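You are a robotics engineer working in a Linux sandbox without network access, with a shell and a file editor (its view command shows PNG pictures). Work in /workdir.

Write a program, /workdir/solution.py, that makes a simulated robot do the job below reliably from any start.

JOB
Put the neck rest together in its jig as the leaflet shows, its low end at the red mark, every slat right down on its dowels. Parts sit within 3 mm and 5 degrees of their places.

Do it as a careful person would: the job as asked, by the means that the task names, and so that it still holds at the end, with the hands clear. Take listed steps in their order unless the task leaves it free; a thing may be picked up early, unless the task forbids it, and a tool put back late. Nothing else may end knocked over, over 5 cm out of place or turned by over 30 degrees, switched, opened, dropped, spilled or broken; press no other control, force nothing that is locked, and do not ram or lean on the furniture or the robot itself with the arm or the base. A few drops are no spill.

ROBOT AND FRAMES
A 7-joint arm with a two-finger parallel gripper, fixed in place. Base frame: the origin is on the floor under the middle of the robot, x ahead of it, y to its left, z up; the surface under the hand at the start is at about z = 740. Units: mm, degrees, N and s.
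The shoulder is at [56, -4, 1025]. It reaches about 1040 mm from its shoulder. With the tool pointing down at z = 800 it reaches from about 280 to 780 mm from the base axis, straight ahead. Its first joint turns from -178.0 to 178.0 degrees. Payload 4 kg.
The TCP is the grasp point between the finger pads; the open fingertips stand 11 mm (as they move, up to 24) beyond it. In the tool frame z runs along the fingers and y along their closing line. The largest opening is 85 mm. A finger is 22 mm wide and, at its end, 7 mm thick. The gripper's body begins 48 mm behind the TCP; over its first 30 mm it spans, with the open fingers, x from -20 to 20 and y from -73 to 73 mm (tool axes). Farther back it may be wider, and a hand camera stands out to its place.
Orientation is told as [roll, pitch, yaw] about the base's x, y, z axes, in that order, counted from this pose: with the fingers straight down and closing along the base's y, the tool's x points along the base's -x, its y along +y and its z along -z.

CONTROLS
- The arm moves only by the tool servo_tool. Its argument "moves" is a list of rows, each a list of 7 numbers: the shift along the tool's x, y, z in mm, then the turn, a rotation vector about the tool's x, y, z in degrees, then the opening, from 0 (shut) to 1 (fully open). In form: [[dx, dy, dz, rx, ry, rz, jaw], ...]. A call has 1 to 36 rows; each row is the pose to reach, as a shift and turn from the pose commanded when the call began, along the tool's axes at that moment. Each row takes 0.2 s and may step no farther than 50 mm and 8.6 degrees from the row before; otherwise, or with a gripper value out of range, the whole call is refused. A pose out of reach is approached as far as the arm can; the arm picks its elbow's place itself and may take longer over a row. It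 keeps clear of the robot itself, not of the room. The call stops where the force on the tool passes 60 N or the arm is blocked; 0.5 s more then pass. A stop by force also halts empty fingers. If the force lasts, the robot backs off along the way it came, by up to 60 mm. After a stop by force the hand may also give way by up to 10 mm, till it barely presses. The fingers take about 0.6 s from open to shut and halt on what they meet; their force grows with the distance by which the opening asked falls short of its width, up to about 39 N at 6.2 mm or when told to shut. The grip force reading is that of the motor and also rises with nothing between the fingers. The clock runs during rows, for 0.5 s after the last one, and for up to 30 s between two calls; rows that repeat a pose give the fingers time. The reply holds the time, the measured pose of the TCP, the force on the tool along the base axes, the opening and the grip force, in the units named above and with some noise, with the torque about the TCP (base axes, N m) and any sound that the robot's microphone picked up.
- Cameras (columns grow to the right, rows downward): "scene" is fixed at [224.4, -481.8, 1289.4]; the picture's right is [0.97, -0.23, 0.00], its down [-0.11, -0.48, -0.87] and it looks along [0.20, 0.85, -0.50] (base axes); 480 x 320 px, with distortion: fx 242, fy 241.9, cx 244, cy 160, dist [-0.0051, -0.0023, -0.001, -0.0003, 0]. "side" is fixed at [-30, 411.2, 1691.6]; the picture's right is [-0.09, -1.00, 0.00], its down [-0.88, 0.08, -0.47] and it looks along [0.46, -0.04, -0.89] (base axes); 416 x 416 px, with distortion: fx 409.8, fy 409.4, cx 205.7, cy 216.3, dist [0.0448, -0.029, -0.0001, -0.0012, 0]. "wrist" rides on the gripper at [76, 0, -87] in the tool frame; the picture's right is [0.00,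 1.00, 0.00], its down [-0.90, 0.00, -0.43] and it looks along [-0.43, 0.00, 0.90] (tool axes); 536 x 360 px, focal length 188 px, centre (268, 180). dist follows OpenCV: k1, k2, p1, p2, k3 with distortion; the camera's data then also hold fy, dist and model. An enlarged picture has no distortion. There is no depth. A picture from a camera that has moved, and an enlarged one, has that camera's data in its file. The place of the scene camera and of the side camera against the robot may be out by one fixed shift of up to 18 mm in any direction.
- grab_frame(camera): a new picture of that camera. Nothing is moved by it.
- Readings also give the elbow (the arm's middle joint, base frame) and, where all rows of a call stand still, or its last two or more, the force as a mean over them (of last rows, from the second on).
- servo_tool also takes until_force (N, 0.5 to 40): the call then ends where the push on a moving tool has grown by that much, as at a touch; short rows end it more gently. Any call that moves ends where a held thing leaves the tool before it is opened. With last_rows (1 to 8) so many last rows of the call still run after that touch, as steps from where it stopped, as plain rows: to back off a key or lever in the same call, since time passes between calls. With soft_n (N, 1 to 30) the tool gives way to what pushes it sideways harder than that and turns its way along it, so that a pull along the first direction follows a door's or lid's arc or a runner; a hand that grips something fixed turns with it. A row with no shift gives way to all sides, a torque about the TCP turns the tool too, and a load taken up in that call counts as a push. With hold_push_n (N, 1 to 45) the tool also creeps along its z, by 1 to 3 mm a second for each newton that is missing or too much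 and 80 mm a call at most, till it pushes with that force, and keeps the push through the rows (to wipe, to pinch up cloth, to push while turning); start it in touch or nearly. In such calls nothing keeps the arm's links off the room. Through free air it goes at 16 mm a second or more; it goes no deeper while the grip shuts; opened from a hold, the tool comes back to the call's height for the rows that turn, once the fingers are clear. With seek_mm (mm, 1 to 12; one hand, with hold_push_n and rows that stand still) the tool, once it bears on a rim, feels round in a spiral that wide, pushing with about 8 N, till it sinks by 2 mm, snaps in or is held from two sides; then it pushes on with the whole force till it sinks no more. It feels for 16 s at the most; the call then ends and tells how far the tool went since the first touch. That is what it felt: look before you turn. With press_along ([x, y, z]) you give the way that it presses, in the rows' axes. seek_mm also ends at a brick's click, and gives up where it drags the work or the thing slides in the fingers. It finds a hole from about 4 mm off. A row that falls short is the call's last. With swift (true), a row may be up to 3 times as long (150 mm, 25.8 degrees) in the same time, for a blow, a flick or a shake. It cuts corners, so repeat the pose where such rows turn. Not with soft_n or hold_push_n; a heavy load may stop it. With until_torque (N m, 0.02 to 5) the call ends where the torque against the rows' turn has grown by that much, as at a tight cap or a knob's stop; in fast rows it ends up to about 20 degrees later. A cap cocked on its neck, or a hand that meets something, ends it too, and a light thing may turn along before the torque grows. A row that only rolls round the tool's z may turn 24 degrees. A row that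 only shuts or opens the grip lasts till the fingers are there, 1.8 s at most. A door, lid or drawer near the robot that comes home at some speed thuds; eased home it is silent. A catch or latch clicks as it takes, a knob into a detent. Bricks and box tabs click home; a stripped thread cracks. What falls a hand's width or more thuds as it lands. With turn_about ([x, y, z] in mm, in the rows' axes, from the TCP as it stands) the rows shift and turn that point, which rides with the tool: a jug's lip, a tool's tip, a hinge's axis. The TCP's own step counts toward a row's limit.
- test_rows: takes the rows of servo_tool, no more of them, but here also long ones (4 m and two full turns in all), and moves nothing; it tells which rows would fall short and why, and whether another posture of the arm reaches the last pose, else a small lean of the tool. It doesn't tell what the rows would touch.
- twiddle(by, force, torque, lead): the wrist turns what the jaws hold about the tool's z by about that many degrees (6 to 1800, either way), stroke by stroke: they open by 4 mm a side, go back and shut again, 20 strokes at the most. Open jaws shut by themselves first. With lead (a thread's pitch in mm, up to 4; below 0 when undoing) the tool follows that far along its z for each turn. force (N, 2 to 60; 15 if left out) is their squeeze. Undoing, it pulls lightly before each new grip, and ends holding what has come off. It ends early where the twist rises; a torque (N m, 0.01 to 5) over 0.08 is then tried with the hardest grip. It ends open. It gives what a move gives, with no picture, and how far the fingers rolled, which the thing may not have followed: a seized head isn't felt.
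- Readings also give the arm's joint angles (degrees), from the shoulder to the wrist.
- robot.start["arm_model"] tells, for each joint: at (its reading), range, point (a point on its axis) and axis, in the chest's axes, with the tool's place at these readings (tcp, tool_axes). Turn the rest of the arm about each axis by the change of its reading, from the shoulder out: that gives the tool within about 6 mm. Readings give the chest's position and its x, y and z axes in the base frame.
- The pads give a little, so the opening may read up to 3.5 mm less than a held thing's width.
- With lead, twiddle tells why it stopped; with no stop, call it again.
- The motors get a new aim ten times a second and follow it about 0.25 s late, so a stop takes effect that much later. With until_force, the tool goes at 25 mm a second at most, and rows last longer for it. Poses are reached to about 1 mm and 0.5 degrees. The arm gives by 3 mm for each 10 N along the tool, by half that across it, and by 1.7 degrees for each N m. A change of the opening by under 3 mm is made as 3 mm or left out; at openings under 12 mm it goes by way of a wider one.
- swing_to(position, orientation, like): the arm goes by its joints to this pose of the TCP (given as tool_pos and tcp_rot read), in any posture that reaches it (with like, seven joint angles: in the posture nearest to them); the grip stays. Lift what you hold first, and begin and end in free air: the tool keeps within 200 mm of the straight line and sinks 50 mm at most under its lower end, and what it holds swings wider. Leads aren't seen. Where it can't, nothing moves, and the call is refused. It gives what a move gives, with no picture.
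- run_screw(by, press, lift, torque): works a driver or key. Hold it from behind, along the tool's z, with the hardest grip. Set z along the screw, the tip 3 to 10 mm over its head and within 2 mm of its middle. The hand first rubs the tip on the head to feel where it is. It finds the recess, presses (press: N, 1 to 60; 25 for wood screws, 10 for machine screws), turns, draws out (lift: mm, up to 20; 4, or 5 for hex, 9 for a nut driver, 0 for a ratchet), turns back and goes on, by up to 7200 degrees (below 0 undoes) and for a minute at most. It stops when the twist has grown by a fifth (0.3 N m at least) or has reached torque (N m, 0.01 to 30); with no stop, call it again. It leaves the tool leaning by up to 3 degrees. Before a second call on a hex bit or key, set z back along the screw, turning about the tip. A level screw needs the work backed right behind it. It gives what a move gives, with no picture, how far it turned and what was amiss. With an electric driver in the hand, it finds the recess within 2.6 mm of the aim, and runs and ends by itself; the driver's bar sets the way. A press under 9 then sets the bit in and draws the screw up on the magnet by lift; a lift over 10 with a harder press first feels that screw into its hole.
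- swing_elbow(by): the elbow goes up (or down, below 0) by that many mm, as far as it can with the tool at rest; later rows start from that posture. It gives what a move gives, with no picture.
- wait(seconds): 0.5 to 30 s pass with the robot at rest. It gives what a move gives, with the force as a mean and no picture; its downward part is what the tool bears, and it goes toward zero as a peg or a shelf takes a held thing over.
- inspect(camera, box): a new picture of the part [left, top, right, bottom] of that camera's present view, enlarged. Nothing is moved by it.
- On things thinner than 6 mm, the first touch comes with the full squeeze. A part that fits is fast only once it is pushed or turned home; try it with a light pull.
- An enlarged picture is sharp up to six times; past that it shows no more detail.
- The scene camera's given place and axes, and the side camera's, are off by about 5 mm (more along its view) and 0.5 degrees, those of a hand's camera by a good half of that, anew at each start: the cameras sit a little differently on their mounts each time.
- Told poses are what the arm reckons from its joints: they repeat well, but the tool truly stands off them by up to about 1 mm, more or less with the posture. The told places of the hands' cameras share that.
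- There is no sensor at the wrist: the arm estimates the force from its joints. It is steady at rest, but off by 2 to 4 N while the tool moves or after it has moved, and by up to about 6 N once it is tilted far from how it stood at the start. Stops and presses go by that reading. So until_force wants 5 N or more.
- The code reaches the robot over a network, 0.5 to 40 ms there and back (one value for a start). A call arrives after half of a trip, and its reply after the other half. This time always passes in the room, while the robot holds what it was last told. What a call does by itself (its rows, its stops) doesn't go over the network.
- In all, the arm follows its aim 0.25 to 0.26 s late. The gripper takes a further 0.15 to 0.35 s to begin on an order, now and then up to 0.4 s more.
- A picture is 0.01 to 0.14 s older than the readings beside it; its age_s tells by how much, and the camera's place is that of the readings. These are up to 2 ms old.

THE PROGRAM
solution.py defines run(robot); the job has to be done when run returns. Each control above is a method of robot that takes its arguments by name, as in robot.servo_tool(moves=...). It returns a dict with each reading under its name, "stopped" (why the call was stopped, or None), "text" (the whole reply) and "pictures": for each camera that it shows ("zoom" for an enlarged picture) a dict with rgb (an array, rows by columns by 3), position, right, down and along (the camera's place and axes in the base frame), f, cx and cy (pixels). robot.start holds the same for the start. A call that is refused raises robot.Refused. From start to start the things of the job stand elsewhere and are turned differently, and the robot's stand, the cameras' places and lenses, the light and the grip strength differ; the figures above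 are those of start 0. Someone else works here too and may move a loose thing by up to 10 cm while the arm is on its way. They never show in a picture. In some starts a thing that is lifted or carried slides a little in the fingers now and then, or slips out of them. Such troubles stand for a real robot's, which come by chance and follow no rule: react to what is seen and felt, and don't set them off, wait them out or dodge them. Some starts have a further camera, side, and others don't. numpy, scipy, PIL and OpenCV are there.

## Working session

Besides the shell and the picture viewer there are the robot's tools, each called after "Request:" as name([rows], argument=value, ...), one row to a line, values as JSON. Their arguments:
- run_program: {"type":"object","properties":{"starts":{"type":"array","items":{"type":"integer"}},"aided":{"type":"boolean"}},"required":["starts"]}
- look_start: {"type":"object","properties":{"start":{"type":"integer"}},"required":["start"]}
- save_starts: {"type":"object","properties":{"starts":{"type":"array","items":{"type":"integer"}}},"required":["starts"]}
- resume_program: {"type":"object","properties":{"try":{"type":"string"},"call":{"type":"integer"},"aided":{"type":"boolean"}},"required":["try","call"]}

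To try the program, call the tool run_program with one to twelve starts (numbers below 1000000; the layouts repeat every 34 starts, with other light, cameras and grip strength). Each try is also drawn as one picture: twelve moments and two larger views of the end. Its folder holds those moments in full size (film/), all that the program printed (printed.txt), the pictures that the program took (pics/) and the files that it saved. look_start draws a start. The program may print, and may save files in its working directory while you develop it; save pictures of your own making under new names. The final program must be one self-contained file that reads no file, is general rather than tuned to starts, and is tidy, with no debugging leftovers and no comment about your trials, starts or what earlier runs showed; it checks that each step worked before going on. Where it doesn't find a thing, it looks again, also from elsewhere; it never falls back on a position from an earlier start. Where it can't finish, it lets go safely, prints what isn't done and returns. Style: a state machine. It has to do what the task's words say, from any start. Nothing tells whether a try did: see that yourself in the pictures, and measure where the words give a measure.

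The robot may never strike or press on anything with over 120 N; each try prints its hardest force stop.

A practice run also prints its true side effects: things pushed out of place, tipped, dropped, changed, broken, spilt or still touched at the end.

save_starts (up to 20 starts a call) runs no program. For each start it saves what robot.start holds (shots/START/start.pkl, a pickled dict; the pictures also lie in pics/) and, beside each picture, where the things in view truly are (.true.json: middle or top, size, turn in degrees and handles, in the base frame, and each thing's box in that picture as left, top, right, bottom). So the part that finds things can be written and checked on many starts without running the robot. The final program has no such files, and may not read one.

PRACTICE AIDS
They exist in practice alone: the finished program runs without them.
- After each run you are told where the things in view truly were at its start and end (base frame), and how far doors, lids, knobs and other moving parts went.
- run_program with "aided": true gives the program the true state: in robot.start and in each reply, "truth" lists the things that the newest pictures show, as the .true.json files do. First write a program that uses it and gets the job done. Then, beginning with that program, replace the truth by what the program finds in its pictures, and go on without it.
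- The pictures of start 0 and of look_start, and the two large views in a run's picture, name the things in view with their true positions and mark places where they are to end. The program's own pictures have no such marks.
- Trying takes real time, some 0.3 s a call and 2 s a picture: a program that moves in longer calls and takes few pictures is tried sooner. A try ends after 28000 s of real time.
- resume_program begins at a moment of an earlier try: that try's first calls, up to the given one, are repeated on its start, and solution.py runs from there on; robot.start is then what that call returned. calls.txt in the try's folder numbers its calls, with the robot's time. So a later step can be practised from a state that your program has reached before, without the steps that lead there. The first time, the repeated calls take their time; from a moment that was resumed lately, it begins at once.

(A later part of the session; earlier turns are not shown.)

```bash
cd /workdir; cat src/d_find.py; cat src/e_arm.py
```

```text
# ----------------------------------------------------------------------------- finding parts

def ramp(values, low, high):
    return np.clip((values - low) / (high - low), 0, 1)


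def wood_maps(view):
    """For each kind of part, how much each pixel looks like its upper face, judged against the bench."""
    colour = cv2.GaussianBlur(view.colour, (0, 0), 0.7)
    light, red, warmth = colour.mean(2), colour[..., 0] - colour[..., 1], colour[..., 0] - colour[..., 2]
    bench = (view.open > 0) & (warmth > min(0.06, np.median(warmth) - 0.01))
    shade, red, warmth = (values - np.median(values[bench]) for values in (light, red, warmth))
    weight = (bench & (warmth > -0.12) & (shade > -0.35)).astype(np.float32) + 1e-3
    nearby = cv2.blur(light * weight, (91, 91)) / cv2.blur(weight, (91, 91))
    brown = ramp(red, 0.02, 0.045) * ramp(red, 0.13, 0.1) * ramp(shade, -0.5, -0.15)
    pale = ramp(light - nearby, 0.0, 0.12) * ramp(red, 0.05, 0.025) * ((warmth > -0.12) | (shade > 0.12))
    dark = ramp(red, 0.07, 0.1) * ramp(shade, -0.15, -0.3)
    spot = cv2.getStructuringElement(cv2.MORPH_ELLIPSE, (2 * round(view.focal / 100) + 1,) * 2)   # a dowel's shadow
    return {"stretcher": brown, "cheek": cv2.morphologyEx(brown, cv2.MORPH_CLOSE, spot), "pale": pale, "dark": dark}


def bright_bars(view):
    """How much each pixel looks like pale wood in any light: a bar that is brighter than both its sides."""
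    colour = cv2.GaussianBlur(view.colour, (0, 0), 1.0)
    light, red = cv2.medianBlur(colour.mean(2), 5), colour[..., 0] - colour[..., 1]
    disc = cv2.getStructuringElement(cv2.MORPH_ELLIPSE, (round(view.focal * 0.14),) * 2)
    return (ramp(cv2.morphologyEx(light, cv2.MORPH_TOPHAT, disc), 0.06, 0.2)
            * ramp(red - np.median(red), 0.05, 0.025) * ramp(light - np.median(light), -0.45, -0.25))


def guesses(view, likeness, shape, level, count):
    """The likeliest poses of a part that stands at this level, by the look of its upper face."""
    def face(xs, ys):
        return np.array([(x, y, shape.top(x)) for x in xs for y in ys])

    def looks(points, spots, yaws):
        pixels = view.project(spots[:, None] + points @ turn(Z * yaws[:, None]).transpose(0, 2, 1))
        return (view.sample(likeness, pixels) * view.shows(pixels)).mean(1)

    length, half = shape.half_length, shape.thickness / 2
    xs = np.linspace(4 - length, length - 4, 12)
    axis = np.arange(-900.0, 900.0, 4.0)
    spots = np.stack([*np.meshgrid(axis, axis), np.full((len(axis),) * 2, level)], -1) + view.eye * (1, 1, 0)
    pixels = view.project(spots + Z * shape.top(0))
    spots = spots[(view.sample(likeness, pixels) > 0.6) & view.shows(pixels)]
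    found = [np.zeros((0, 5))]
    for yaw in np.arange(0.0, 360 if shape is CHEEK else 180, 2.0) * (len(spots) > 0):
        yaws = np.array([yaw])
        kept = spots[looks(face(xs[1::3], [0]), spots, yaws) > 0.5] if len(spots) else spots
        if len(kept):
            score = (looks(face(xs, (3 - half, 0, half - 3)), kept, yaws)
                     - 0.5 * looks(face(xs, (-half - 4, half + 4)), kept, yaws)
                     - 0.3 * looks(face((-length - 5, length + 5), (3 - half, 0, half - 3)), kept, yaws)
                     + 0.2 * looks(face((4 - length, length - 4), (3 - half, 0, half - 3)), kept, yaws))
            found.append(np.column_stack([kept, np.full(len(kept), yaw), score])[score > 0.5])
    found, places = np.vstack(found), []
    while len(found) and len(places) < count:
        best = found[found[:, 4].argmax()]
        places.append(level_pose(*best[:4]))
        near = apply(inverse(places[-1]), found[:, :3])
        turned = abs(wrap(found[:, 3] - best[3]) if shape is CHEEK else wrap(2 * (found[:, 3] - best[3])) / 2)
        found = found[(abs(near[:, 0]) > 60) | (abs(near[:, 1]) > half + 3) | (turned > 12)]
    return places


ON_A_LEVEL = (8, 8, 0, 0, 0, 4)      # how far a guess at a standing part's pose may be out
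ANY_WAY = (10, 10, 10, 20, 5, 5)


def face_points(shape):
    return np.array([(x, 0, shape.top(x)) for x in np.linspace(-0.95, 0.95, 20) * shape.half_length])


def in_sight(view, points, others):
    """Which points a view shows, with none of these parts in front of them."""
    rays = points[:, None] + unit(view.eye - points)[:, None] * np.linspace(1.5, 150, 30)[:, None]
    seen = view.shows(view.project(points))
    for other in others:
        seen &= (other.distance(rays) > -0.3).all(1)
    return seen


def find_parts(views, kinds, level, known):
    """Parts of these kinds (as many as are listed, at most) that stand at a level, other than known ones."""
    maps, candidates = [wood_maps(view) for view in views], []
    for kind in set(kinds):
        for view, wood in zip(views, maps):
            for place in guesses(view, wood[kind], SHAPES[kind], level, 4 + kinds.count(kind)):
                place = fit(SHAPES[kind], place, views, ON_A_LEVEL, (6.0, 4.0, 2.5, 1.8), known)
                candidates.append((np.prod(agreement(SHAPES[kind], place, views, known)), Part(kind, place)))
    found, missing = [], list(kinds)
    for _, part in sorted(candidates, key=lambda c: -c[0]):
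        others, face = known + found, apply(part.pose, face_points(part.shape))
        if part.kind not in missing or any(other.distance(part.points).min() < -4 or
                                           other.distance(face - 5 * Z).min() < 2 for other in others):
            continue
        part.pose, _ = refit(part.shape, part.pose, views, ON_A_LEVEL, [X * x for x in (0, -10, 10, -22, 22)], others)
        face = apply(part.pose, face_points(part.shape))
        wooden = [view.sample(wood[part.kind], view.project(face)) * in_sight(view, face, others)
                  for view, wood in zip(views, maps)]
        lengthwise, crosswise = agreement(part.shape, part.pose, views, others)
        if np.max(wooden, 0).mean() > 0.55 and lengthwise > 0.42 and crosswise > 0.3:
            found.append(part)
            missing.remove(part.kind)
    return found


def refit(shape, place, views, spread, shifts=(np.zeros(3),), others=()):
    """Fit a part from some shifts of its pose; returns the best pose and how well the views bear it out."""
    fits = [fit(shape, place @ pose(shift), views, spread, (4.0, 2.5, 1.5, 1.0), others) for shift in shifts]
    return max(((f, np.prod(agreement(shape, f, views, others))) for f in fits), key=lambda c: c[1])


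# ----------------------------------------------------------------------------- finding a part in any pose

class Silhouettes:
    """Scores poses of a part by how well its outline covers wood of its colour that nothing else explains."""

    def __init__(self, views, maps, shape, known):
        self.views, self.shape, self.jig = views, shape, known[0].pose
        self.inner, self.outer = [], []
        for view, likeness in zip(views, maps):
            explained = np.zeros(view.open.shape, np.float32)
            for points in (part.points for part in known if part.shape is not JIG):
                cv2.fillConvexPoly(explained, cv2.convexHull(np.round(view.project(points)).astype(np.int32)), 1)
            likeness = cv2.GaussianBlur(likeness, (0, 0), 1.0)
            self.inner.append(np.where(view.open, likeness * (1 - 0.6 * explained), 0.3).astype(np.float32))
            self.outer.append(likeness * (1 - explained) * view.open)

    def covered(self, points):
        return np.prod([view.sample(inner, view.project(points)) for view, inner in zip(self.views, self.inner)], 0)

    def score(self, places):
        shape, total = self.shape, 0
        xs = np.linspace(-0.96, 0.96, 8) * shape.half_length
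        heights = shape.top(xs)
        along, sideways, up, origin = (places[:, None, :3, k] for k in range(4))
        middles = origin + xs[:, None] * along + heights[:, None] / 2 * up
        for view, inner, outer in zip(self.views, self.inner, self.outer):
            across = unit(np.cross(along, middles - view.eye))
            half = (abs((across * sideways).sum(-1)) * shape.thickness + abs((across * up).sum(-1)) * heights) / 2
            inside = np.hstack([middles + across * half[..., None] * share for share in (-0.6, 0.6)])
            outside = np.hstack([middles + across * (half[..., None] + 4) * side for side in (-1, 1)]
                                + [middles[:, [0, -1]] + along * np.array([[-gap], [gap]]) for gap in (12, 20)])
            total += view.sample(inner, view.project(inside)).mean(1)
            total -= 0.6 * view.sample(outer, view.project(outside)).mean(1)
        sunk = middles[..., 2] < self.jig[2, 3] - PLATE[2]
        return total / len(self.views) - (sunk | at_leaflet(self.jig, middles)).mean(1)

    def likeliest(self, near, bench, count):
        """A few different poses round a spot that score well, found by climbing from many random ones."""
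        random = np.random.default_rng(0)
        spots = random.uniform((*near[:2] - 170, bench + 5), (*near[:2] + 170, bench + 135), (30000, 3))
        odds = self.covered(spots).astype(float) * ~at_leaflet(self.jig, spots) + 1e-6
        spots = spots[random.choice(len(spots), 20000, p=odds / odds.sum())]
        angles = np.column_stack([random.uniform(-180, 180, (len(spots), 2)), random.normal(0, 12, len(spots))])
        places = np.tile(np.eye(4), (len(spots), 1, 1))
        places[:, :3, :3] = Rotation.from_euler("ZYX", angles[:, [0, 2, 1]], degrees=True).as_matrix()
        centre = pose(Z * self.shape.top(0) / 2)
        places[:, :3, 3] = spots
        places = places[np.argsort(-self.score(places @ inverse(centre)))[:300]]
        for size in np.geomspace(1, 0.15, 14):
            deltas = size * random.normal(0, (25, 5, 5, 35, 3, 3), (len(places), 8, 6))
            deltas *= random.random(deltas.shape) < 0.5
            deltas[:, 0] = 0
            steps = np.tile(np.eye(4), (len(places), 8, 1, 1))
            steps[..., :3, 3] = deltas[..., :3]
            steps[..., :3, :3] = turn(deltas[..., 3:].reshape(-1, 3)).reshape(-1, 8, 3, 3)
            children = places[:, None] @ steps
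            scores = self.score(children.reshape(-1, 4, 4) @ inverse(centre)).reshape(-1, 8)
            places = children[np.arange(len(places)), scores.argmax(1)]
        places, chosen = places[np.argsort(-scores.max(1))], []
        while len(places) and len(chosen) < count:
            chosen.append(places[0] @ inverse(centre))
            ends = np.stack([apply(inverse(places[0]), places[:, :3, 3] + x * places[:, :3, 0]) for x in (-100, 100)])
            places = places[(norm(ends[..., 1:]).max(0) > 10) | (abs(ends[..., 0].mean(0)) > 30)]
        return chosen


def rolled(shape, place, angle):
    """A part's pose after a roll about its long middle line."""
    centre = pose(Z * shape.top(0) / 2)
    return place @ centre @ roll(angle) @ inverse(centre)


def roll_of(place):
    return np.degrees(np.arctan2(place[2, 1], place[2, 2]))


def resting(shape, middle, yaw, angle, level):
    """The pose of a part that is rolled by an angle and rests on a level, under a given middle."""
    place = pose(rotation=turn(Z * yaw)) @ roll(angle)
    points = apply(place, shape.points)
    return shifted(place, (*(middle - points.mean(0))[:2], level - points[:, 2].min()))


def overlap(part, others):
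    """The largest share of a part's length that lies inside another thing."""
    core = apply(part.pose, face_points(part.shape) - 6 * Z)
    return max((other.distance(core) < 0).mean() for other in others)


def possible(part, bench, known):
    """From 1 down to 0, as a part sinks into the bench or the jig, floats, or coincides with another."""
    points = part.points
    sunk = min(points[:, 2].min() - bench, known[0].distance(points).min())
    floating = min(sunk, *(other.distance(points).min() for other in known))
    return (ramp(sunk, -7, -3) * ramp(floating, 14, 8) * ramp(overlap(part, known), 0.5, 0.2)
            * ~at_leaflet(known[0].pose, part.middle))


def evidence(part, views, known):
    return np.prod(agreement(part.shape, part.pose, views, [other for other in known if other is not part]))


def confirm(views, kind, place, bench, known):
    """The part near a pose, made level if it rests on the bench; None if it isn't there."""
    shape = SHAPES[kind]
    place, quality = refit(shape, place, views, (4, 4, 2, 3, 1, 2), [X * x for x in (0, -9, 9, -18, 18)], known)
    place, quality = refit(shape, place, views, (3, 3, 3, 3, 1, 2), lattice((0,), (0, -3, 3), (0, -3, 3)), known)
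    points = apply(place, shape.points)
    flat = resting(shape, points.mean(0), bearing(place[:3, 0]), 90 * round(roll_of(place) / 90), bench)
    if norm(apply(flat, shape.points) - points).max() < 9:
        flat, nearly = refit(shape, flat, views, ON_A_LEVEL, others=known)
        debug("   flat", quality, nearly, norm(apply(flat, shape.points) - points).max())
        place = flat if nearly > 0.7 * quality else place
    part, (lengthwise, crosswise) = Part(kind, place), agreement(shape, place, views, known)
    debug("   confirm", lengthwise, crosswise, possible(part, bench, known))
    return part if lengthwise > 0.42 and crosswise > 0.3 and possible(part, bench, known) > 0.7 else None


def find_astray(views, kind, near, bench, known):
    """A part that may lie any way up and on anything, round a spot; or None. known begins with the jig."""
    shape, candidates = SHAPES[kind], []

    def judged(guess, reaches):
        part = Part(kind, fit(shape, guess, views, ANY_WAY, reaches, known))
        return evidence(part, views, known) * possible(part, bench, known), part.pose

    looks = [[wood_maps(view)[kind] for view in views]]
    if kind == "pale":
        looks.append([np.maximum(wood / 2, bright_bars(view)) for view, wood in zip(views, looks[0])])
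    for maps in looks:
        for guess, angle in product(Silhouettes(views, maps, shape, known).likeliest(near, bench, 6),
                                    range(0, 180 if shape is SLAT else 360, 30)):
            candidates.append(judged(rolled(shape, guess, angle), (7.0, 4.5, 3.0)))
    best = sorted(candidates, key=lambda c: -c[0])[:6]
    place = max((judged(place @ pose(X * slide), (5.0, 3.0, 2.0, 1.3)) for _, place in best for slide in (0, -9, 9)),
                key=lambda c: c[0])[1]
    part = confirm(views, kind, rolled(shape, place, 180 * (shape is SLAT and place[2, 2] < 0)), bench, known)
    debug("astray", kind, *([] if part is None else [part.pose[:3, 3], bearing(part.pose[:3, 0]), roll_of(part.pose), evidence(part, views, known)]), np.array([c[0] for c in best]))
    if part is None:
        return None
    # A known part that this one would hide must not be seen better than it.
    rivals = [evidence(other, views, known) for other in known[1:] if
              np.mean([in_sight(view, apply(other.pose, face_points(other.shape)), [part]) for view in views]) < 0.4
              and other.distance(part.points).min() < 5]
    return part if evidence(part, views, known) > max([0.2] + rivals) else None
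# ----------------------------------------------------------------------------- the arm

UPPER_ARM, FOREARM = 420.8, 314.4
WRIST_REACH = (285.0, 729.0)         # how near and how far the wrist's centre may be from the shoulder
GIVE = 0.75                          # mm for each N, while the arm keeps up a push
JIGGLE = ((0, 0, 1), (0, 0, -1), (0, 0, 2), (0, 0, -2), (0, 2, 0), (0, -2, 0), (2, 0, 0), (-2, 0, 0), (0, 0, 0))


class Trouble(Exception):
    """A step did not go as planned."""


class FellShort(Trouble):
    """The arm could not get to a pose, though it touched nothing."""


class Arm:
    """Motions and pictures; every move is planned from the measured pose."""

    def __init__(self, robot):
        self.robot = robot
        self.reading = robot.start
        self.jaw = robot.start["gripper_width"]
        self.mount = np.eye(4)
        joints = robot.start["arm_model"]["point"]
        self.shoulder = np.array(robot.start["chest position"]) + (*joints[0][:2], joints[1][2])

    @property
    def pose(self):
        turned = Rotation.from_euler("xyz", self.reading["tcp_rot"], degrees=True).as_matrix()
        return pose(self.reading["tool_pos"], turned @ TOOL_DOWN)

    @property
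    def opening(self):
        return self.reading["gripper_width"]

    def azimuth(self, place):
        return bearing(place[:3, 3] - self.shoulder)

    def twist(self, place):
        """How far the camera's side is turned from pointing straight away from the robot."""
        return wrap(bearing(place[:3, 0]) - self.azimuth(place))

    def posture(self, place):
        """With the elbow up: the upper arm's forward lean, and the wrist's bend inward and sideways."""
        wrist = apply(place, -WRIST_LENGTH * Z) - self.shoulder
        span, side = norm(wrist), unit(np.cross(Z, wrist))
        spread = np.arccos(min((UPPER_ARM ** 2 + span ** 2 - FOREARM ** 2) / (2 * UPPER_ARM * span), 1))
        upper = turn(-side * np.degrees(spread)) @ unit(wrist)
        fore = unit(wrist - UPPER_ARM * upper)
        return (np.degrees(np.arctan2(upper @ np.cross(side, Z), upper[2])),
                np.degrees(np.arctan2(place[:3, 2] @ np.cross(side, fore), place[:3, 2] @ fore)),
                np.degrees(np.arcsin(place[:3, 2] @ side)))

    def span(self, place):
        return norm(apply(place, -WRIST_LENGTH * Z) - self.shoulder)

    def reaches(self, place, spare=0.0):
        if not WRIST_REACH[0] < self.span(place) < WRIST_REACH[1] - spare or abs(self.twist(place)) > 140:
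            return False
        lean, inward, sideways = self.posture(place)
        return lean > 12 and -0.4 * abs(sideways) < inward < 105

    def bend(self, place):
        return norm(self.posture(place)[1:])

    def strain(self, place):
        """A cost for poses that turn the last joint far, or nearly stretch the wrist or the arm straight."""
        return abs(self.twist(place)) / 60 + max(22 - self.bend(place), 0) / 4 + max(self.span(place) - 700, 0) / 5

    def at_ease(self, place):
        """Whether a pose is in reach with the joints well away from where they could flip over."""
        return self.reaches(place) and self.bend(place) > 12 and self.span(place) > 330

    def send(self, poses, **options):
        """Run through poses, given as if the tool stood just where it was told to; True if not stopped."""
        start, jaw = self.pose, float(np.clip(self.jaw / MAX_OPENING, 0, 1))
        self.reading = self.robot.servo_tool(moves=[[*offset(start, p).tolist(), jaw] for p in poses], **options)
        if "left the tool" in (self.reading["stopped"] or ""):
            raise Trouble("the part slipped out of the fingers")
        return self.reading["stopped"] is None

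    def leg(self, start, end, speed, twist=None):
        """Eased rows from one pose straight to another, turning the way that the wrist can."""
        swing = wrap(self.azimuth(end) - self.azimuth(start))
        yaw = swing + self.twist(end) - (self.twist(start) if twist is None else twist)
        rest = turn_vector(start[:3, :3].T @ turn(-Z * yaw) @ end[:3, :3])
        shift = end[:3, 3] - start[:3, 3]
        count = int(np.ceil(1.3 * max(norm(shift) / speed, (abs(yaw) + norm(rest)) / 7.0, 0.5)))
        shares = np.arange(1, count + 1) / count
        return [pose(start[:3, 3] + share * shift, turn(Z * yaw * share) @ start[:3, :3] @ turn(rest * share))
                for share in 0.45 * shares + 0.55 * shares ** 2 * (3 - 2 * shares)]

    def path(self, places, speed=40.0):
        return [row for start, end in zip(places, places[1:]) for row in self.leg(start, end, speed)]

    def follow(self, rows):
        """Run rows through free air, in as few calls as they allow."""
        while rows:
            start, count = self.pose, 1
            while count < min(len(rows), 34) and norm(turn_vector(inverse(start) @ rows[count])) < 100:
                count += 1
            batch, rows = rows[:count], rows[count:]
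            if not self.send(batch + batch[-1:] * (0 if rows else 2)) and "force" in self.reading["stopped"]:
                raise Trouble("the hand ran into something")
            miss = offset(batch[-1], self.pose)
            if norm(miss[:3]) > 10 or norm(miss[3:]) > 3:
                raise FellShort("a move fell short")
            rows = rows and self.leg(self.pose, batch[-1], 40.0) + rows

    def move(self, *places, speed=40.0):
        self.follow(self.path([self.pose, *places], speed))

    def back_off(self, shift):
        """Shift the tool, as far as the arm can."""
        self.send(self.leg(self.pose, shifted(self.pose, shift), 15.0))

    def settle(self, place):
        """Go to a pose nearby, and trim it till it is about as exact as the arm gets."""
        for _ in range(4):
            miss = offset(place, self.pose)
            if norm(miss[:3]) + 1.5 * norm(miss[3:]) < 1.2:
                return
            self.move(place, speed=20)

    def feel(self, place, force, step=2.5):
        """Go straight to a pose in short rows; True if a touch of that force ended it."""
        start = self.pose
        count = int(np.clip(np.ceil(norm(offset(start, place)[:3]) / step), 1, 34))
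        rows = [blend(start, place, (k + 1) / count) for k in range(count)]
        return not self.send(rows + rows[-1:], until_force=force)

    def tip_height(self, surface):
        """The height of the shut fingertips over a surface (the xy plane of a pose)."""
        return apply(inverse(surface) @ self.pose, lattice((-11, 11), (0,), (fingertip_depth(0),)))[:, 2].min()

    def probe(self, surface, force):
        """Lower the shut fingertips onto a surface; a touch that comes early is tried once more."""
        for _ in range(2):
            self.feel(shifted(self.pose, -surface[:3, 2] * (self.tip_height(surface) + 14)), force)
            if self.tip_height(surface) < 6:
                break

    def bear_down(self, held, rows, **options):
        """Push along a part's height; a push that runs to its end leaves the arm strained, and is eased off."""
        if self.send(rows, hold_push_n=10, press_along=(-held[:3, 2] @ self.pose[:3, :3]).tolist(), **options):
            self.send([shifted(self.pose, GIVE * np.array(self.reading["contact_force"]))] * 3)

    def seek(self, held):
        """Press a held part down lightly while the tool feels round for the place where it sinks in."""
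        self.bear_down(held, [self.pose] * 6, seek_mm=5)

    def jiggle(self, held):
        """Press a held part down lightly while it makes small moves in its own axes."""
        places = [held @ level_pose(x, y, 0, yaw) @ inverse(held) @ self.pose for x, y, yaw in JIGGLE]
        self.bear_down(held, [place for place in places for _ in range(2)])

    def set_jaw(self, opening):
        self.jaw = opening
        self.send([self.pose] * 4)

    def unwind(self):
        """Turn the camera to the far side of the hand, towards the middle of the last joint's range."""
        start = self.pose
        last = self.reading["joint angles"][6]
        twist = last + wrap(self.twist(start) - last)
        self.follow(self.leg(start, pose(start[:3, 3], hand_axes(self.azimuth(start), 0)), 40.0, twist))

    def raise_elbow(self, beyond=0.0):
        """Bring the elbow back up over the hand if it has swung out by more than an angle."""
        angles = self.reading["joint angles"]
        if abs(angles[2]) > beyond and abs(angles[5]) > 15 and self.posture(self.pose)[0] > 10:
            self.reading = self.robot.swing_elbow(by=200)
            debug("elbow", angles, self.reading["joint angles"])

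    @property
    def contorted(self):
        angles = self.reading["joint angles"]
        return angles[1] < 0 or abs(angles[2]) > 80 or abs(angles[4]) > 100 or angles[5] < 0 or abs(angles[6]) > 165

    def straighten(self, spot):
        """Rise, then swing the joints to the plain posture, with the hand upright at a spot in free air."""
        for aside in (0, 0, -45, 45, -45, 45, -90, 90, 0, 0):
            if self.pose[2, 3] < spot[2] - 80:
                outward = 30 if self.span(self.pose) < 550 else -30
                self.back_off(turn(Z * (self.azimuth(self.pose) + aside)) @ (outward, 0, 45))
        azimuth = self.azimuth(pose(spot))
        self.reading = self.robot.swing_to(position=spot.tolist(), orientation=[0.0, 0.0, wrap(azimuth + 180)],
                                           like=[azimuth, 20, 0, 90, 0, 70, 0])
        debug("straightened", self.reading["joint angles"], self.reading["stopped"])

    def look(self, points=None, margin=15.0):
        """A picture from the hand, enlarged as far as it still holds those of the points above the fingers."""
        if points is not None:
            whole = self.robot.start["pictures"]["wrist"]
            size = np.array(whole["rgb"].shape[1::-1])
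            local = apply(inverse(self.pose @ CAMERA_IN_TOOL), points)
            depth = np.maximum(local[:, 2:], 20)
            low = np.clip(((local[:, :2] - margin) / depth * whole["f"]).min(0) + size / 2, 0, size)
            high = np.clip(((local[:, :2] + margin) / depth * whole["f"]).max(0) + size / 2, 0, size * (1, 0.6))
            half = size / 2 * max(((high - low) / size).max(), 1 / 6)
            if half[0] < 0.45 * size[0]:
                middle = np.clip((low + high) / 2, half, size - half)
                box = [int(v) for v in (*(middle - half), *(middle + half))]
                return View(self.robot.inspect(camera="wrist", box=box)["pictures"]["zoom"], self.mount, self.opening)
        return View(self.robot.grab_frame(camera="wrist")["pictures"]["wrist"], self.mount, self.opening)

    def viewpoint(self, target, yaw, lean, distance):
        """A pose in reach, near the one asked for, that shows a target well above the fingers."""
        sight, side = turn(-Y * 8) @ Z, turn(Z * bearing(target - self.shoulder)) @ Y
        options = []
        for pull, nearer in product(range(-32, 50, 4), range(0, 40, 8)):
            axes = turn(-side * pull) @ hand_axes(yaw, lean)
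            place = pose(target - axes @ (sight * distance * (1 - nearer / 100) + CAMERA_IN_TOOL[:3, 3]), axes)
            if self.reaches(place, spare=25) and self.span(place) > 380 and place[2, 3] > target[2] + 120:
                options.append((abs(pull) + nearer + 2 * max(21 - self.posture(place)[0], 0), place))
        if not options:
            raise FellShort("no viewpoint is in reach")
        return min(options, key=lambda option: option[0])[1]
```

```bash
cd /workdir; cat src/b_geom.py; cat src/c_view.py
```

```text
# ----------------------------------------------------------------------------- poses

X, Y, Z = np.eye(3)
TOOL_DOWN = np.diag([-1.0, 1.0, -1.0])


def pose(position=(0, 0, 0), rotation=np.eye(3)):
    matrix = np.eye(4)
    matrix[:3, :3], matrix[:3, 3] = rotation, position
    return matrix


def turn(vector):
    return Rotation.from_rotvec(vector, degrees=True).as_matrix()


def turn_vector(rotation):
    return Rotation.from_matrix(rotation[:3, :3]).as_rotvec(degrees=True)


def level_pose(x, y, z, yaw):
    return pose((x, y, z), turn(Z * yaw))


def roll(angle):
    return pose(rotation=turn(X * angle))


def nudge(delta):
    """The pose for a shift (mm) and a rotation vector (degrees)."""
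    return pose(delta[:3], turn(delta[3:]))


def shifted(matrix, shift):
    return pose(matrix[:3, 3] + shift, matrix[:3, :3])


def inverse(matrix):
    return pose(-matrix[:3, 3] @ matrix[:3, :3], matrix[:3, :3].T)


def apply(matrix, points):
    return np.asarray(points, float) @ matrix[:3, :3].T + matrix[:3, 3]


def offset(reference, matrix):
    """Shift and rotation vector that lead from one pose to another, in the first one's axes."""
    relative = inverse(reference) @ matrix
    return np.r_[relative[:3, 3], turn_vector(relative)]


def blend(start, end, share):
    return start @ nudge(offset(start, end) * share)


def wrap(angle):
    return (angle + 180) % 360 - 180


def bearing(vector):
    return np.degrees(np.arctan2(vector[1], vector[0]))


def norm(vectors):
    return np.linalg.norm(vectors, axis=-1)


def unit(vectors):
    vectors = np.asarray(vectors, float)
    return vectors / np.maximum(norm(vectors), 1e-9)[..., None]


def hand_axes(yaw, lean):
    """Fingers down, camera towards yaw, and the wrist leaning away from the camera's side."""
    return turn(Z * (yaw + 180)) @ TOOL_DOWN @ turn(Y * lean)


def lattice(xs, ys, zs):
    return np.array(list(product(xs, ys, zs)), float)


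def box_distance(gaps):
    """The distance from a box (below 0 inside it), from the gaps to its sides along each axis."""
    return norm(np.maximum(gaps, 0)) + np.minimum(gaps.max(-1), 0)


# ----------------------------------------------------------------------------- the kit

PLATE = (104.0, 139.0, 12.0)       # the jig's half depth, half width and thickness
BLOCK_HEIGHT = 10.0
SLOT_X, NOTCH_Y = 70.0, 100.0      # where stretchers and cheeks sit in the jig
FACET, FACET_SLOPES = 40.0, np.array([4.0, 10.0, 16.0, 22.0, 22.0, 12.0, 0.0])
DOWEL_RADIUS, DOWEL_LENGTH = 4.0, 15.0
SLAT_COLOURS = ("pale", "dark", "pale", "pale", "pale", "dark", "pale")   # from the low end

CHEEK_X = np.r_[0, np.cumsum(FACET * np.cos(np.radians(FACET_SLOPES)))]
CHEEK_X -= CHEEK_X[-1] / 2
CHEEK_Z = 32.0 + np.r_[0, np.cumsum(FACET * np.sin(np.radians(FACET_SLOPES)))]
DOWELS = [pose((x, 0, z), turn(-Y * slope)) for x, z, slope in
          zip((CHEEK_X[1:] + CHEEK_X[:-1]) / 2, (CHEEK_Z[1:] + CHEEK_Z[:-1]) / 2, FACET_SLOPES)]

SHARP, ROUNDED, INNER = 0, 1, 2    # an edge shows always, only as outline, or only with both faces


class Outline:
    """Points on a thing's edges, each with its tangent and the normals of its two faces."""

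    def __init__(self):
        self.samples = np.zeros((0, 13))

    def add(self, point, tangent, first, second, sort):
        self.samples = np.vstack([self.samples, np.r_[point, unit(tangent), unit(first), unit(second), sort]])

    def line(self, start, end, first, second, sort=SHARP, spacing=6.0):
        start, end = np.array(start, float), np.array(end, float)
        count = round(norm(end - start) / spacing)
        for share in (np.arange(count) + 0.75) / (count + 0.5):
            self.add(start + share * (end - start), end - start, first, second, sort)

    def ring(self, frame, radius, height, first, second, sort=SHARP, count=12):
        """A circle about a frame's z; its faces' normals are given as (outward, upward)."""
        axis = frame[:3, 2]
        for angle in np.arange(count) * 360 / count:
            out = frame[:3, :3] @ turn(Z * angle) @ X
            self.add(frame[:3, 3] + radius * out + height * axis, np.cross(axis, out),
                     first[0] * out + first[1] * axis, second[0] * out + second[1] * axis, sort)

    def facing(self, eye):
        """Points and tangents of the edges that face an eye at this place."""
        sight = eye - self.samples[:, :3]
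        first = (sight * self.samples[:, 6:9]).sum(1) > 0
        second = (sight * self.samples[:, 9:12]).sum(1) > 0
        shown = np.choose(self.samples[:, 12].astype(int), [first | second, first ^ second, first & second])
        return self.samples[shown, :3], self.samples[shown, 3:6]

    def contains(self, points, margin=0.0):
        return np.zeros(points.shape[:-1], bool)


class Board(Outline):
    """A wooden part: a side profile (x, z, anticlockwise) of even thickness."""

    def __init__(self, profile, thickness, chamfer, grip_x=0.0):
        super().__init__()
        self.profile = np.array(profile, float)
        self.half_length, self.height = self.profile.max(0)
        self.thickness, self.grip_x, self.dowels = thickness, grip_x, []
        corners = np.insert(self.profile, 1, 0, axis=1)
        runs = unit(np.roll(corners, -1, 0) - corners)
        normals = np.cross(Y, runs)
        half = Y * thickness / 2
        for k, (start, end) in enumerate(zip(corners, np.roll(corners, -1, 0))):
            for side in (-1, 1):
                if normals[k, 2] > 0.5:
                    bevel, sunk, inset = normals[k] + side * Y, -chamfer * normals[k], -chamfer * side * Y
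                    self.line(start + side * half + sunk, end + side * half + sunk, side * Y, bevel)
                    self.line(start + side * half + inset, end + side * half + inset, bevel, normals[k], ROUNDED)
                else:
                    spacing = 3.0 if norm(end - start) < 30 and abs(normals[k, 0]) > 0.9 else 6.0
                    self.line(start + side * half, end + side * half, side * Y, normals[k], spacing=spacing)
            if runs[k] @ runs[k - 1] < 0.8:
                sort = INNER if runs[k] @ normals[k - 1] > 0 else SHARP
                self.line(start - half, start + half, normals[k - 1], normals[k], sort, spacing=2.5)
        upper = np.flatnonzero(normals[:, 2] > 0.5)[::-1]
        lower = np.flatnonzero(normals[:, 2] < -0.5)
        self.top_line = np.array([self.profile[(k + i) % len(corners)] for k in upper for i in (1, 0)]).T
        self.foot_line = np.array([self.profile[(k + i) % len(corners)] for k in lower for i in (0, 1)]).T
        self.points = np.vstack([lattice([x], (-thickness / 2, 0, thickness / 2),
                                         np.linspace(self.foot(x), self.top(x), max(int(self.top(x) / 16) + 2, 3)))
                                 for x in np.linspace(-self.half_length, self.half_length, 25)])

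    def top(self, x):
        return np.interp(x, *self.top_line)

    def foot(self, x):
        return np.interp(x, *self.foot_line)

    def drill(self, x):
        frame = pose((x, 0, self.height))
        self.ring(frame, 4.3, -1.2, (-1, 1), (-1, 0), count=16)
        self.ring(frame, 5.5, 0.0, (0, 1), (-1, 1), ROUNDED, count=16)

    def add_dowel(self, frame):
        self.dowels.append(frame)
        self.points = np.vstack([self.points, apply(frame, lattice((-3, 3), (-3, 3), (DOWEL_LENGTH,)))])
        self.height = max(self.height, apply(frame, Z * DOWEL_LENGTH)[2])
        self.ring(frame, DOWEL_RADIUS, 0.0, (0, 1), (1, 0), INNER)
        self.ring(frame, DOWEL_RADIUS, DOWEL_LENGTH - 1.4, (1, 0), (1, 1))
        self.ring(frame, DOWEL_RADIUS - 1.4, DOWEL_LENGTH, (1, 1), (0, 1), ROUNDED)
        for angle in range(0, 360, 20):
            out, before, after = (frame[:3, :3] @ turn(Z * (angle + a)) @ X for a in (0, -10, 10))
            foot = frame[:3, 3] + DOWEL_RADIUS * out
            self.line(foot, foot + frame[:3, 2] * (DOWEL_LENGTH - 1.4), before, after, ROUNDED, spacing=4)

    def distance(self, points):
        """Roughly how far points (in the part's frame) lie from the wood; below 0 inside it."""
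        x, y, z = np.moveaxis(points, -1, 0)
        gaps = np.stack([abs(x) - self.half_length, abs(y) - self.thickness / 2,
                         np.maximum(z - self.top(x), self.foot(x) - z)], -1)
        nearest = box_distance(gaps)
        for frame in self.dowels:
            local = apply(inverse(frame), points)
            nearest = np.minimum(nearest, np.maximum(norm(local[..., :2]) - DOWEL_RADIUS,
                                                     abs(local[..., 2] - DOWEL_LENGTH / 2) - DOWEL_LENGTH / 2))
        return nearest

    def contains(self, points, margin=0.0):
        return self.distance(points) < margin


def make_stretcher():
    notch = [(12, 28), (10.5, 26.5), (10.5, 14), (-10.5, 14), (-10.5, 26.5), (-12, 28)]
    notches = [(x + dx, z) for x in (NOTCH_Y, -NOTCH_Y) for dx, z in notch]
    return Board([(-125, 0), (125, 0), (125, 28), *notches, (-125, 28)], 16.0, 0.8)


def make_cheek():
    notches = [(x + dx, z) for x in (-SLOT_X, SLOT_X) for dx, z in ((-8.5, 0), (-8.5, 14), (8.5, 14), (8.5, 0))]
    cheek = Board([(CHEEK_X[0], 0), *notches, (CHEEK_X[-1], 0), *zip(CHEEK_X[::-1], CHEEK_Z[::-1])],
                  20.0, 0.5, grip_x=25.0)
    for frame in DOWELS:
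        cheek.add_dowel(frame)
    return cheek


def make_slat():
    slat = Board([(-140, 0), (140, 0), (140, 15), (-140, 15)], 29.0, 1.2)
    for x in (-NOTCH_Y, NOTCH_Y):
        slat.drill(x)
    return slat


class Jig(Outline):
    """The plate's rim, its screws and the red mark; the origin is the middle of its top."""

    def __init__(self):
        super().__init__()
        depth, width, thickness = PLATE
        for a, b in product((-1, 1), (-1, 1)):
            self.ring(pose((96.0 * a, 131.0 * b, 0)), 4.0, 0.4, Z[1:], Z[1:], count=16)
        for side, (z, face) in product((-1, 1), ((0, Z), (-thickness, -Z))):
            self.line((side * depth, -width, z), (side * depth, width, z), face, side * X, ROUNDED, spacing=12)
            self.line((-48, side * width, z), (48, side * width, z), face, side * Y, ROUNDED, spacing=8)
        self.line((-85, -35, 0.2), (-85, 35, 0.2), Z, Z)
        for side in (-1, 1):
            self.line((-103, 35 * side, 0.2), (-85, 35 * side, 0.2), Z, Z, spacing=3)
        self.points = lattice(np.linspace(-depth, depth, 15), np.linspace(-width, width, 19), (BLOCK_HEIGHT,))

    def distance(self, points):
        """How far points lie from the plate, its guide blocks and its end stops."""
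        folded = np.concatenate([abs(points[..., :2]), points[..., 2:]], -1)
        boxes = [((0, 0, -PLATE[2]), PLATE), ((SLOT_X, 131.5, 0), (15, 6, BLOCK_HEIGHT))]
        boxes += [((SLOT_X + side, 60, 0), (6, 15, BLOCK_HEIGHT)) for side in (-14.5, 14.5)]
        return np.min([box_distance(abs(folded - middle) - half) for middle, half in boxes], 0)


def at_leaflet(jig, points):
    """Which points lie in the room behind the jig that is left to the leaflet."""
    x, y, z = np.moveaxis(apply(inverse(jig), points), -1, 0)
    return (x > 155 + 0.36 * (z + PLATE[2])) & (abs(y) < 340) & (z < 270)


STRETCHER, CHEEK, SLAT, JIG = make_stretcher(), make_cheek(), make_slat(), Jig()
SHAPES = {"stretcher": STRETCHER, "cheek": CHEEK, "pale": SLAT, "dark": SLAT, "jig": JIG}


@dataclass(eq=False)
class Part:
    kind: str
    pose: np.ndarray

    @property
    def shape(self):
        return SHAPES[self.kind]

    @property
    def points(self):
        return apply(self.pose, self.shape.points)

    @property
    def middle(self):
        return self.points.mean(0)

    def distance(self, points):
        return self.shape.distance(apply(inverse(self.pose), points))


# ----------------------------------------------------------------------------- the hand

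MAX_OPENING = 85.0
WRIST_LENGTH = 309.5               # from the wrist's centre to the TCP
CAMERA_IN_TOOL = pose((76.3, 0, -87), np.array([[0, 1, 0], [-0.9026, 0, -0.4305], [-0.4305, 0, 0.9026]]).T)


def fingertip_depth(opening):
    return np.interp(opening, (0, 17, 29, 45, 65, 85), (24.3, 24.1, 23.5, 21.8, 17.8, 11.0))


def hand_blocks(opening):
    """Corners of blocks (tool frame) that enclose the fingers and their links, then the body."""
    gap, tip = opening / 2, fingertip_depth(opening)
    blocks = []
    for side in (-1, 1):
        blocks += [lattice((-11, 11), (side * gap, side * (gap + 7.5)), (tip - 38, tip)),
                   lattice((-7, 7), (side * gap, side * (gap + 13.5)), (tip - 43, tip - 6)),
                   np.array([(x, side * y, z) for x in (-17, 17) for y, z in
                             ((gap, tip - 42), (gap + 31, tip - 46), (7, -78), (70, -70))])]
    return blocks + [lattice((-20, 20), (-42, 42), (-90, -49))]


@cache
def hand_points(opening):
    """Points all over the hand, its camera and the wrist (tool frame), for checks of clearance."""
    points = []
    for block in hand_blocks(opening) + [lattice((62, 98), (-22, 22), (-118, -82)),
                                         lattice((-57, 57), (-20, 20), (-122, -84)),
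                                         lattice((-38, 38), (-38, 38), (-WRIST_LENGTH, -122))]:
        shares = lattice(*(np.linspace(0, 1, 2 + int(norm(block[k] - block[0]) / 21)) for k in (4, 2, 1)))
        weights = (1 - abs(shares[:, None] - lattice((0, 1), (0, 1), (0, 1)))).prod(2)
        points.append(weights[(shares % 1 == 0).any(1)] @ block)
    return np.vstack(points)


def way_out(tool):
    """The steepest way up that keeps the fingers parallel to the faces between them."""
    return unit(Z - tool[:3, 1] * tool[2, 1])
# ----------------------------------------------------------------------------- pictures

class View:
    """A picture and its camera; mount corrects the told place of the hand's camera."""

    def __init__(self, picture, mount=np.eye(4), opening=None):
        self.told = pose(picture["position"], np.column_stack([picture[k] for k in ("right", "down", "along")]))
        self.mount = mount
        self.focal = picture["f"]
        self.centre = np.array([picture["cx"], picture["cy"]]) - 0.5
        self.levels = picture["rgb"].astype(np.float32) + 20
        self.colour = np.log(self.levels)
        self.open = np.ones(self.colour.shape[:2], np.uint8)
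        if opening is not None:
            for block in hand_blocks(opening):
                pixels = self.project(apply(self.tool, block))
                cv2.fillConvexPoly(self.open, cv2.convexHull(np.round(pixels).astype(np.int32)), 0)
            self.open = cv2.erode(self.open, np.ones((2 * round(self.focal / 60) + 1,) * 2, np.uint8))
        self.open[:3] = self.open[-3:] = self.open[:, :3] = self.open[:, -3:] = 0

    @property
    def camera(self):
        return self.told @ self.mount

    @property
    def eye(self):
        return self.camera[:3, 3]

    @property
    def tool(self):
        return self.told @ inverse(CAMERA_IN_TOOL)

    def project(self, points):
        local = apply(inverse(self.camera), points)
        return local[..., :2] / np.maximum(local[..., 2:], 1.0) * self.focal + self.centre

    def sample(self, image, pixels, interpolation=cv2.INTER_LINEAR):
        """An image's values at an array of pixel places."""
        grid = np.clip(pixels, -9999, 9999).astype(np.float32).reshape(len(pixels), -1, 2)
        values = cv2.remap(image, grid, None, interpolation, borderMode=cv2.BORDER_REPLICATE)
        return values.reshape(pixels.shape[:-1] + image.shape[2:])

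    def shows(self, pixels):
        return self.sample(self.open, pixels, cv2.INTER_NEAREST) > 0


class Edges:
    """The edges of a thing that a view should show, and the contrast found across each."""

    STEP = 0.5           # pixels between samples across an edge
    FAINT = 0.035        # the least contrast that counts as an edge

    def __init__(self, view, shape, place, reach, others=()):
        eye = apply(inverse(place), view.eye)
        points, tangents = shape.facing(eye)
        rays = points[:, None] + unit(eye - points)[:, None] * np.geomspace(1.5, 110, 14)[:, None]
        hidden = shape.contains(rays, -0.3).any(1)
        for other in others:
            hidden |= (other.distance(apply(place, rays)) < -0.3).any(1)
        pixels = view.project(apply(place, points))
        keep = ~hidden & view.shows(pixels)
        self.view, self.points, self.pixels = view, points[keep], pixels[keep]
        self.count = keep.sum()
        if not self.count:
            return
        along = unit(view.project(apply(place, self.points + 0.1 * tangents[keep])) - self.pixels)
        self.across = along[:, ::-1] * (1, -1)
        self.scale = apply(inverse(view.camera) @ place, self.points)[:, 2] / view.focal    # mm per pixel
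        half = int(min(reach / self.scale.min(), 60) / self.STEP) + 6
        steps = np.arange(-half, half + 1) * self.STEP
        grid = (self.pixels[:, None, None] + steps[:, None, None] * self.across[:, None, None]
                + np.array([-1.0, 0.0, 1.0])[:, None] * along[:, None, None])
        colours = view.sample(view.levels, grid, cv2.INTER_CUBIC).mean(2)
        colours /= colours[:, half - 6:half + 7].mean(1, keepdims=True)
        self.contrast = norm(colours[:, 4:] - colours[:, :-4]) * view.shows(grid[:, 2:-2, 1])
        self.steps = steps[2:-2]

    def nearest(self, reach):
        """For each edge point the offset (mm) of the likeliest edge near it, and a weight."""
        before, middle, after = self.contrast[:, :-2], self.contrast[:, 1:-1], self.contrast[:, 2:]
        spread = np.maximum(reach, 1.2 * self.scale)[:, None]
        merit = (np.sqrt(middle) * ((middle >= before) & (middle > after) & (middle > self.FAINT))
                 * np.maximum(1 - (self.steps[1:-1] * self.scale[:, None] / (1.5 * spread)) ** 2, 0))
        rows, best = np.arange(self.count), merit.argmax(1)
        a, b, c = before[rows, best], middle[rows, best], after[rows, best]
        fine = np.clip(0.5 * (a - c) / np.minimum(a - 2 * b + c, -1e-6), -0.5, 0.5)
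        return (self.steps[1:-1][best] + fine * self.STEP) * self.scale, (merit.max(1) > 0) * b / (b + 0.15)

    def motion(self, place):
        """How far (mm) the points would move across their edges if the thing had this pose."""
        return ((self.view.project(apply(place, self.points)) - self.pixels) * self.across).sum(1) * self.scale


def robust_step(slopes, gaps, weights, reach, spread, so_far):
    """One weighted least-squares step that plays down outliers and heeds a prior spread."""
    prior = 1 / np.maximum(spread, 1e-4) ** 2
    step = np.zeros(len(spread))
    for width in (1.0, 0.6, 0.4, 0.3):
        trust = 4 * weights / (1 + ((gaps - slopes @ step) / (width * reach)) ** 2) ** 2
        step = np.linalg.solve(slopes.T @ (slopes * trust[:, None]) + np.diag(prior),
                               slopes.T @ (trust * gaps) - prior * so_far)
    return step


def fit(shape, place, views, spread, reaches=(3.0, 2.0, 1.2, 0.8), others=()):
    """Move a thing's pose till its edges lie on those in the views.

    spread tells how far the pose may be out: along and about level axes with x along the thing.
    """
    frame = level_pose(*place[:3, 3], bearing(place[:3, 0]))
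    tilt, delta = inverse(frame) @ place, np.zeros(6)
    for reach in reaches:
        now = frame @ nudge(delta) @ tilt
        edges = [e for e in (Edges(view, shape, now, 1.5 * reach, others) for view in views) if e.count]
        if not edges:
            break
        gaps, weights = np.hstack([e.nearest(reach) for e in edges])
        slopes = np.array([np.hstack([e.motion(frame @ nudge(delta + 0.01 * axis) @ tilt) for e in edges])
                           for axis in np.eye(6)]).T / 0.01
        delta += robust_step(slopes, gaps, weights, reach, np.array(spread, float), delta)
    return frame @ nudge(delta) @ tilt


def agreement(shape, place, views, others=()):
    """How well (0 to 1) the views bear out a thing's lengthwise edges, and its crosswise ones."""
    hits, crosswise = [np.zeros(0)], [np.zeros(0, bool)]
    for edges in (Edges(view, shape, place, 3.0, others) for view in views):
        if edges.count:
            gaps, weights = edges.nearest(1.5)
            hits.append(weights * np.exp(-(gaps / np.maximum(0.9, 1.1 * edges.scale)) ** 2))
            crosswise.append(abs(edges.motion(place @ pose(X))) > 0.4)
    hits, crosswise = np.hstack(hits), np.hstack(crosswise)
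    return tuple(hits[which].sum() / max(which.sum(), 10) for which in (~crosswise, crosswise))


def calibrate(views, jig, height_spread):
    """Fit the jig's pose and the camera's mounting together, allowing for the arm's error in each view."""
    mount_spread, arm_spread = (3, 3, 5, 0.25, 0.25, 0.25), (0.5, 0.5, 0.5, 0.08, 0.08, 0.08)
    spread = np.r_[50, 50, height_spread, 0, 0, 20, mount_spread, np.tile(arm_spread, len(views))]
    delta = np.zeros(len(spread))

    def arrange(values):
        for view, own in zip(views, values[12:].reshape(-1, 6)):
            view.mount = nudge(values[6:12] + own)
        return jig @ nudge(values[:6])

    for reach in (10.0, 7.0, 5.0, 3.5, 2.5, 1.8, 1.5, 1.5):
        edges = [e for e in (Edges(view, JIG, arrange(delta), 1.5 * reach) for view in views) if e.count]
        if not edges:
            break
        gaps, weights = np.hstack([e.nearest(reach) for e in edges])
        slopes = np.array([np.hstack([e.motion(arrange(delta + 0.01 * axis)) for e in edges])
                           for axis in np.eye(len(delta))[:12]]).T / 0.01
        owners = np.repeat([views.index(e.view) for e in edges], [e.count for e in edges])
        slopes = np.hstack([slopes] + [slopes[:, 6:] * (owners == k)[:, None] for k in range(len(views))])
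        delta += robust_step(slopes, gaps, weights / 4, reach, spread, delta)
    return arrange(delta), nudge(delta[6:12])


def find_jig(view, height):
    """The jig's rough pose from a red bar at the rim of a green plate, with a score; or None."""
    cell, span = 3.0, 900.0
    xs = np.arange(-span, span, cell)
    grid = np.stack([*np.meshgrid(xs, xs), np.full((len(xs),) * 2, height)], -1)
    pixels = view.project(grid)
    colour, shown = view.sample(view.colour, pixels), view.shows(pixels)
    redness = colour[..., 0] - colour[..., 1]
    count, labels = cv2.connectedComponents(((redness > 0.55) & shown).astype(np.uint8))
    plate = np.array(list(product(np.linspace(-70, 95, 12), np.linspace(-125, 125, 16), [0])))
    rim = np.array([(x, y, 0) for x in (-120, 120) for y in np.linspace(-125, 125, 16)])
    best = None
    for label in range(1, count):
        bar = grid[labels == label]
        if not 600 < len(bar) * cell ** 2 < 2600:
            continue
        for yaw in range(0, 360, 2):
            place = pose(bar.mean(0), turn(Z * yaw)) @ pose(94 * X)
            inner, outer = (view.project(apply(place, points)) for points in (plate, rim))
            if view.shows(inner).mean() > 0.6 and view.shows(outer).mean() > 0.4:
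                greens = [(view.sample(view.colour, p) @ (-1, 1, 0))[view.shows(p)] for p in (inner, outer)]
                score = greens[0].mean() - greens[1].mean() - 0.004 * apply(inverse(place), bar)[:, 0].std()
                if score > 0.1 and (best is None or score > best[1]):
                    best = place, score
    return best
```

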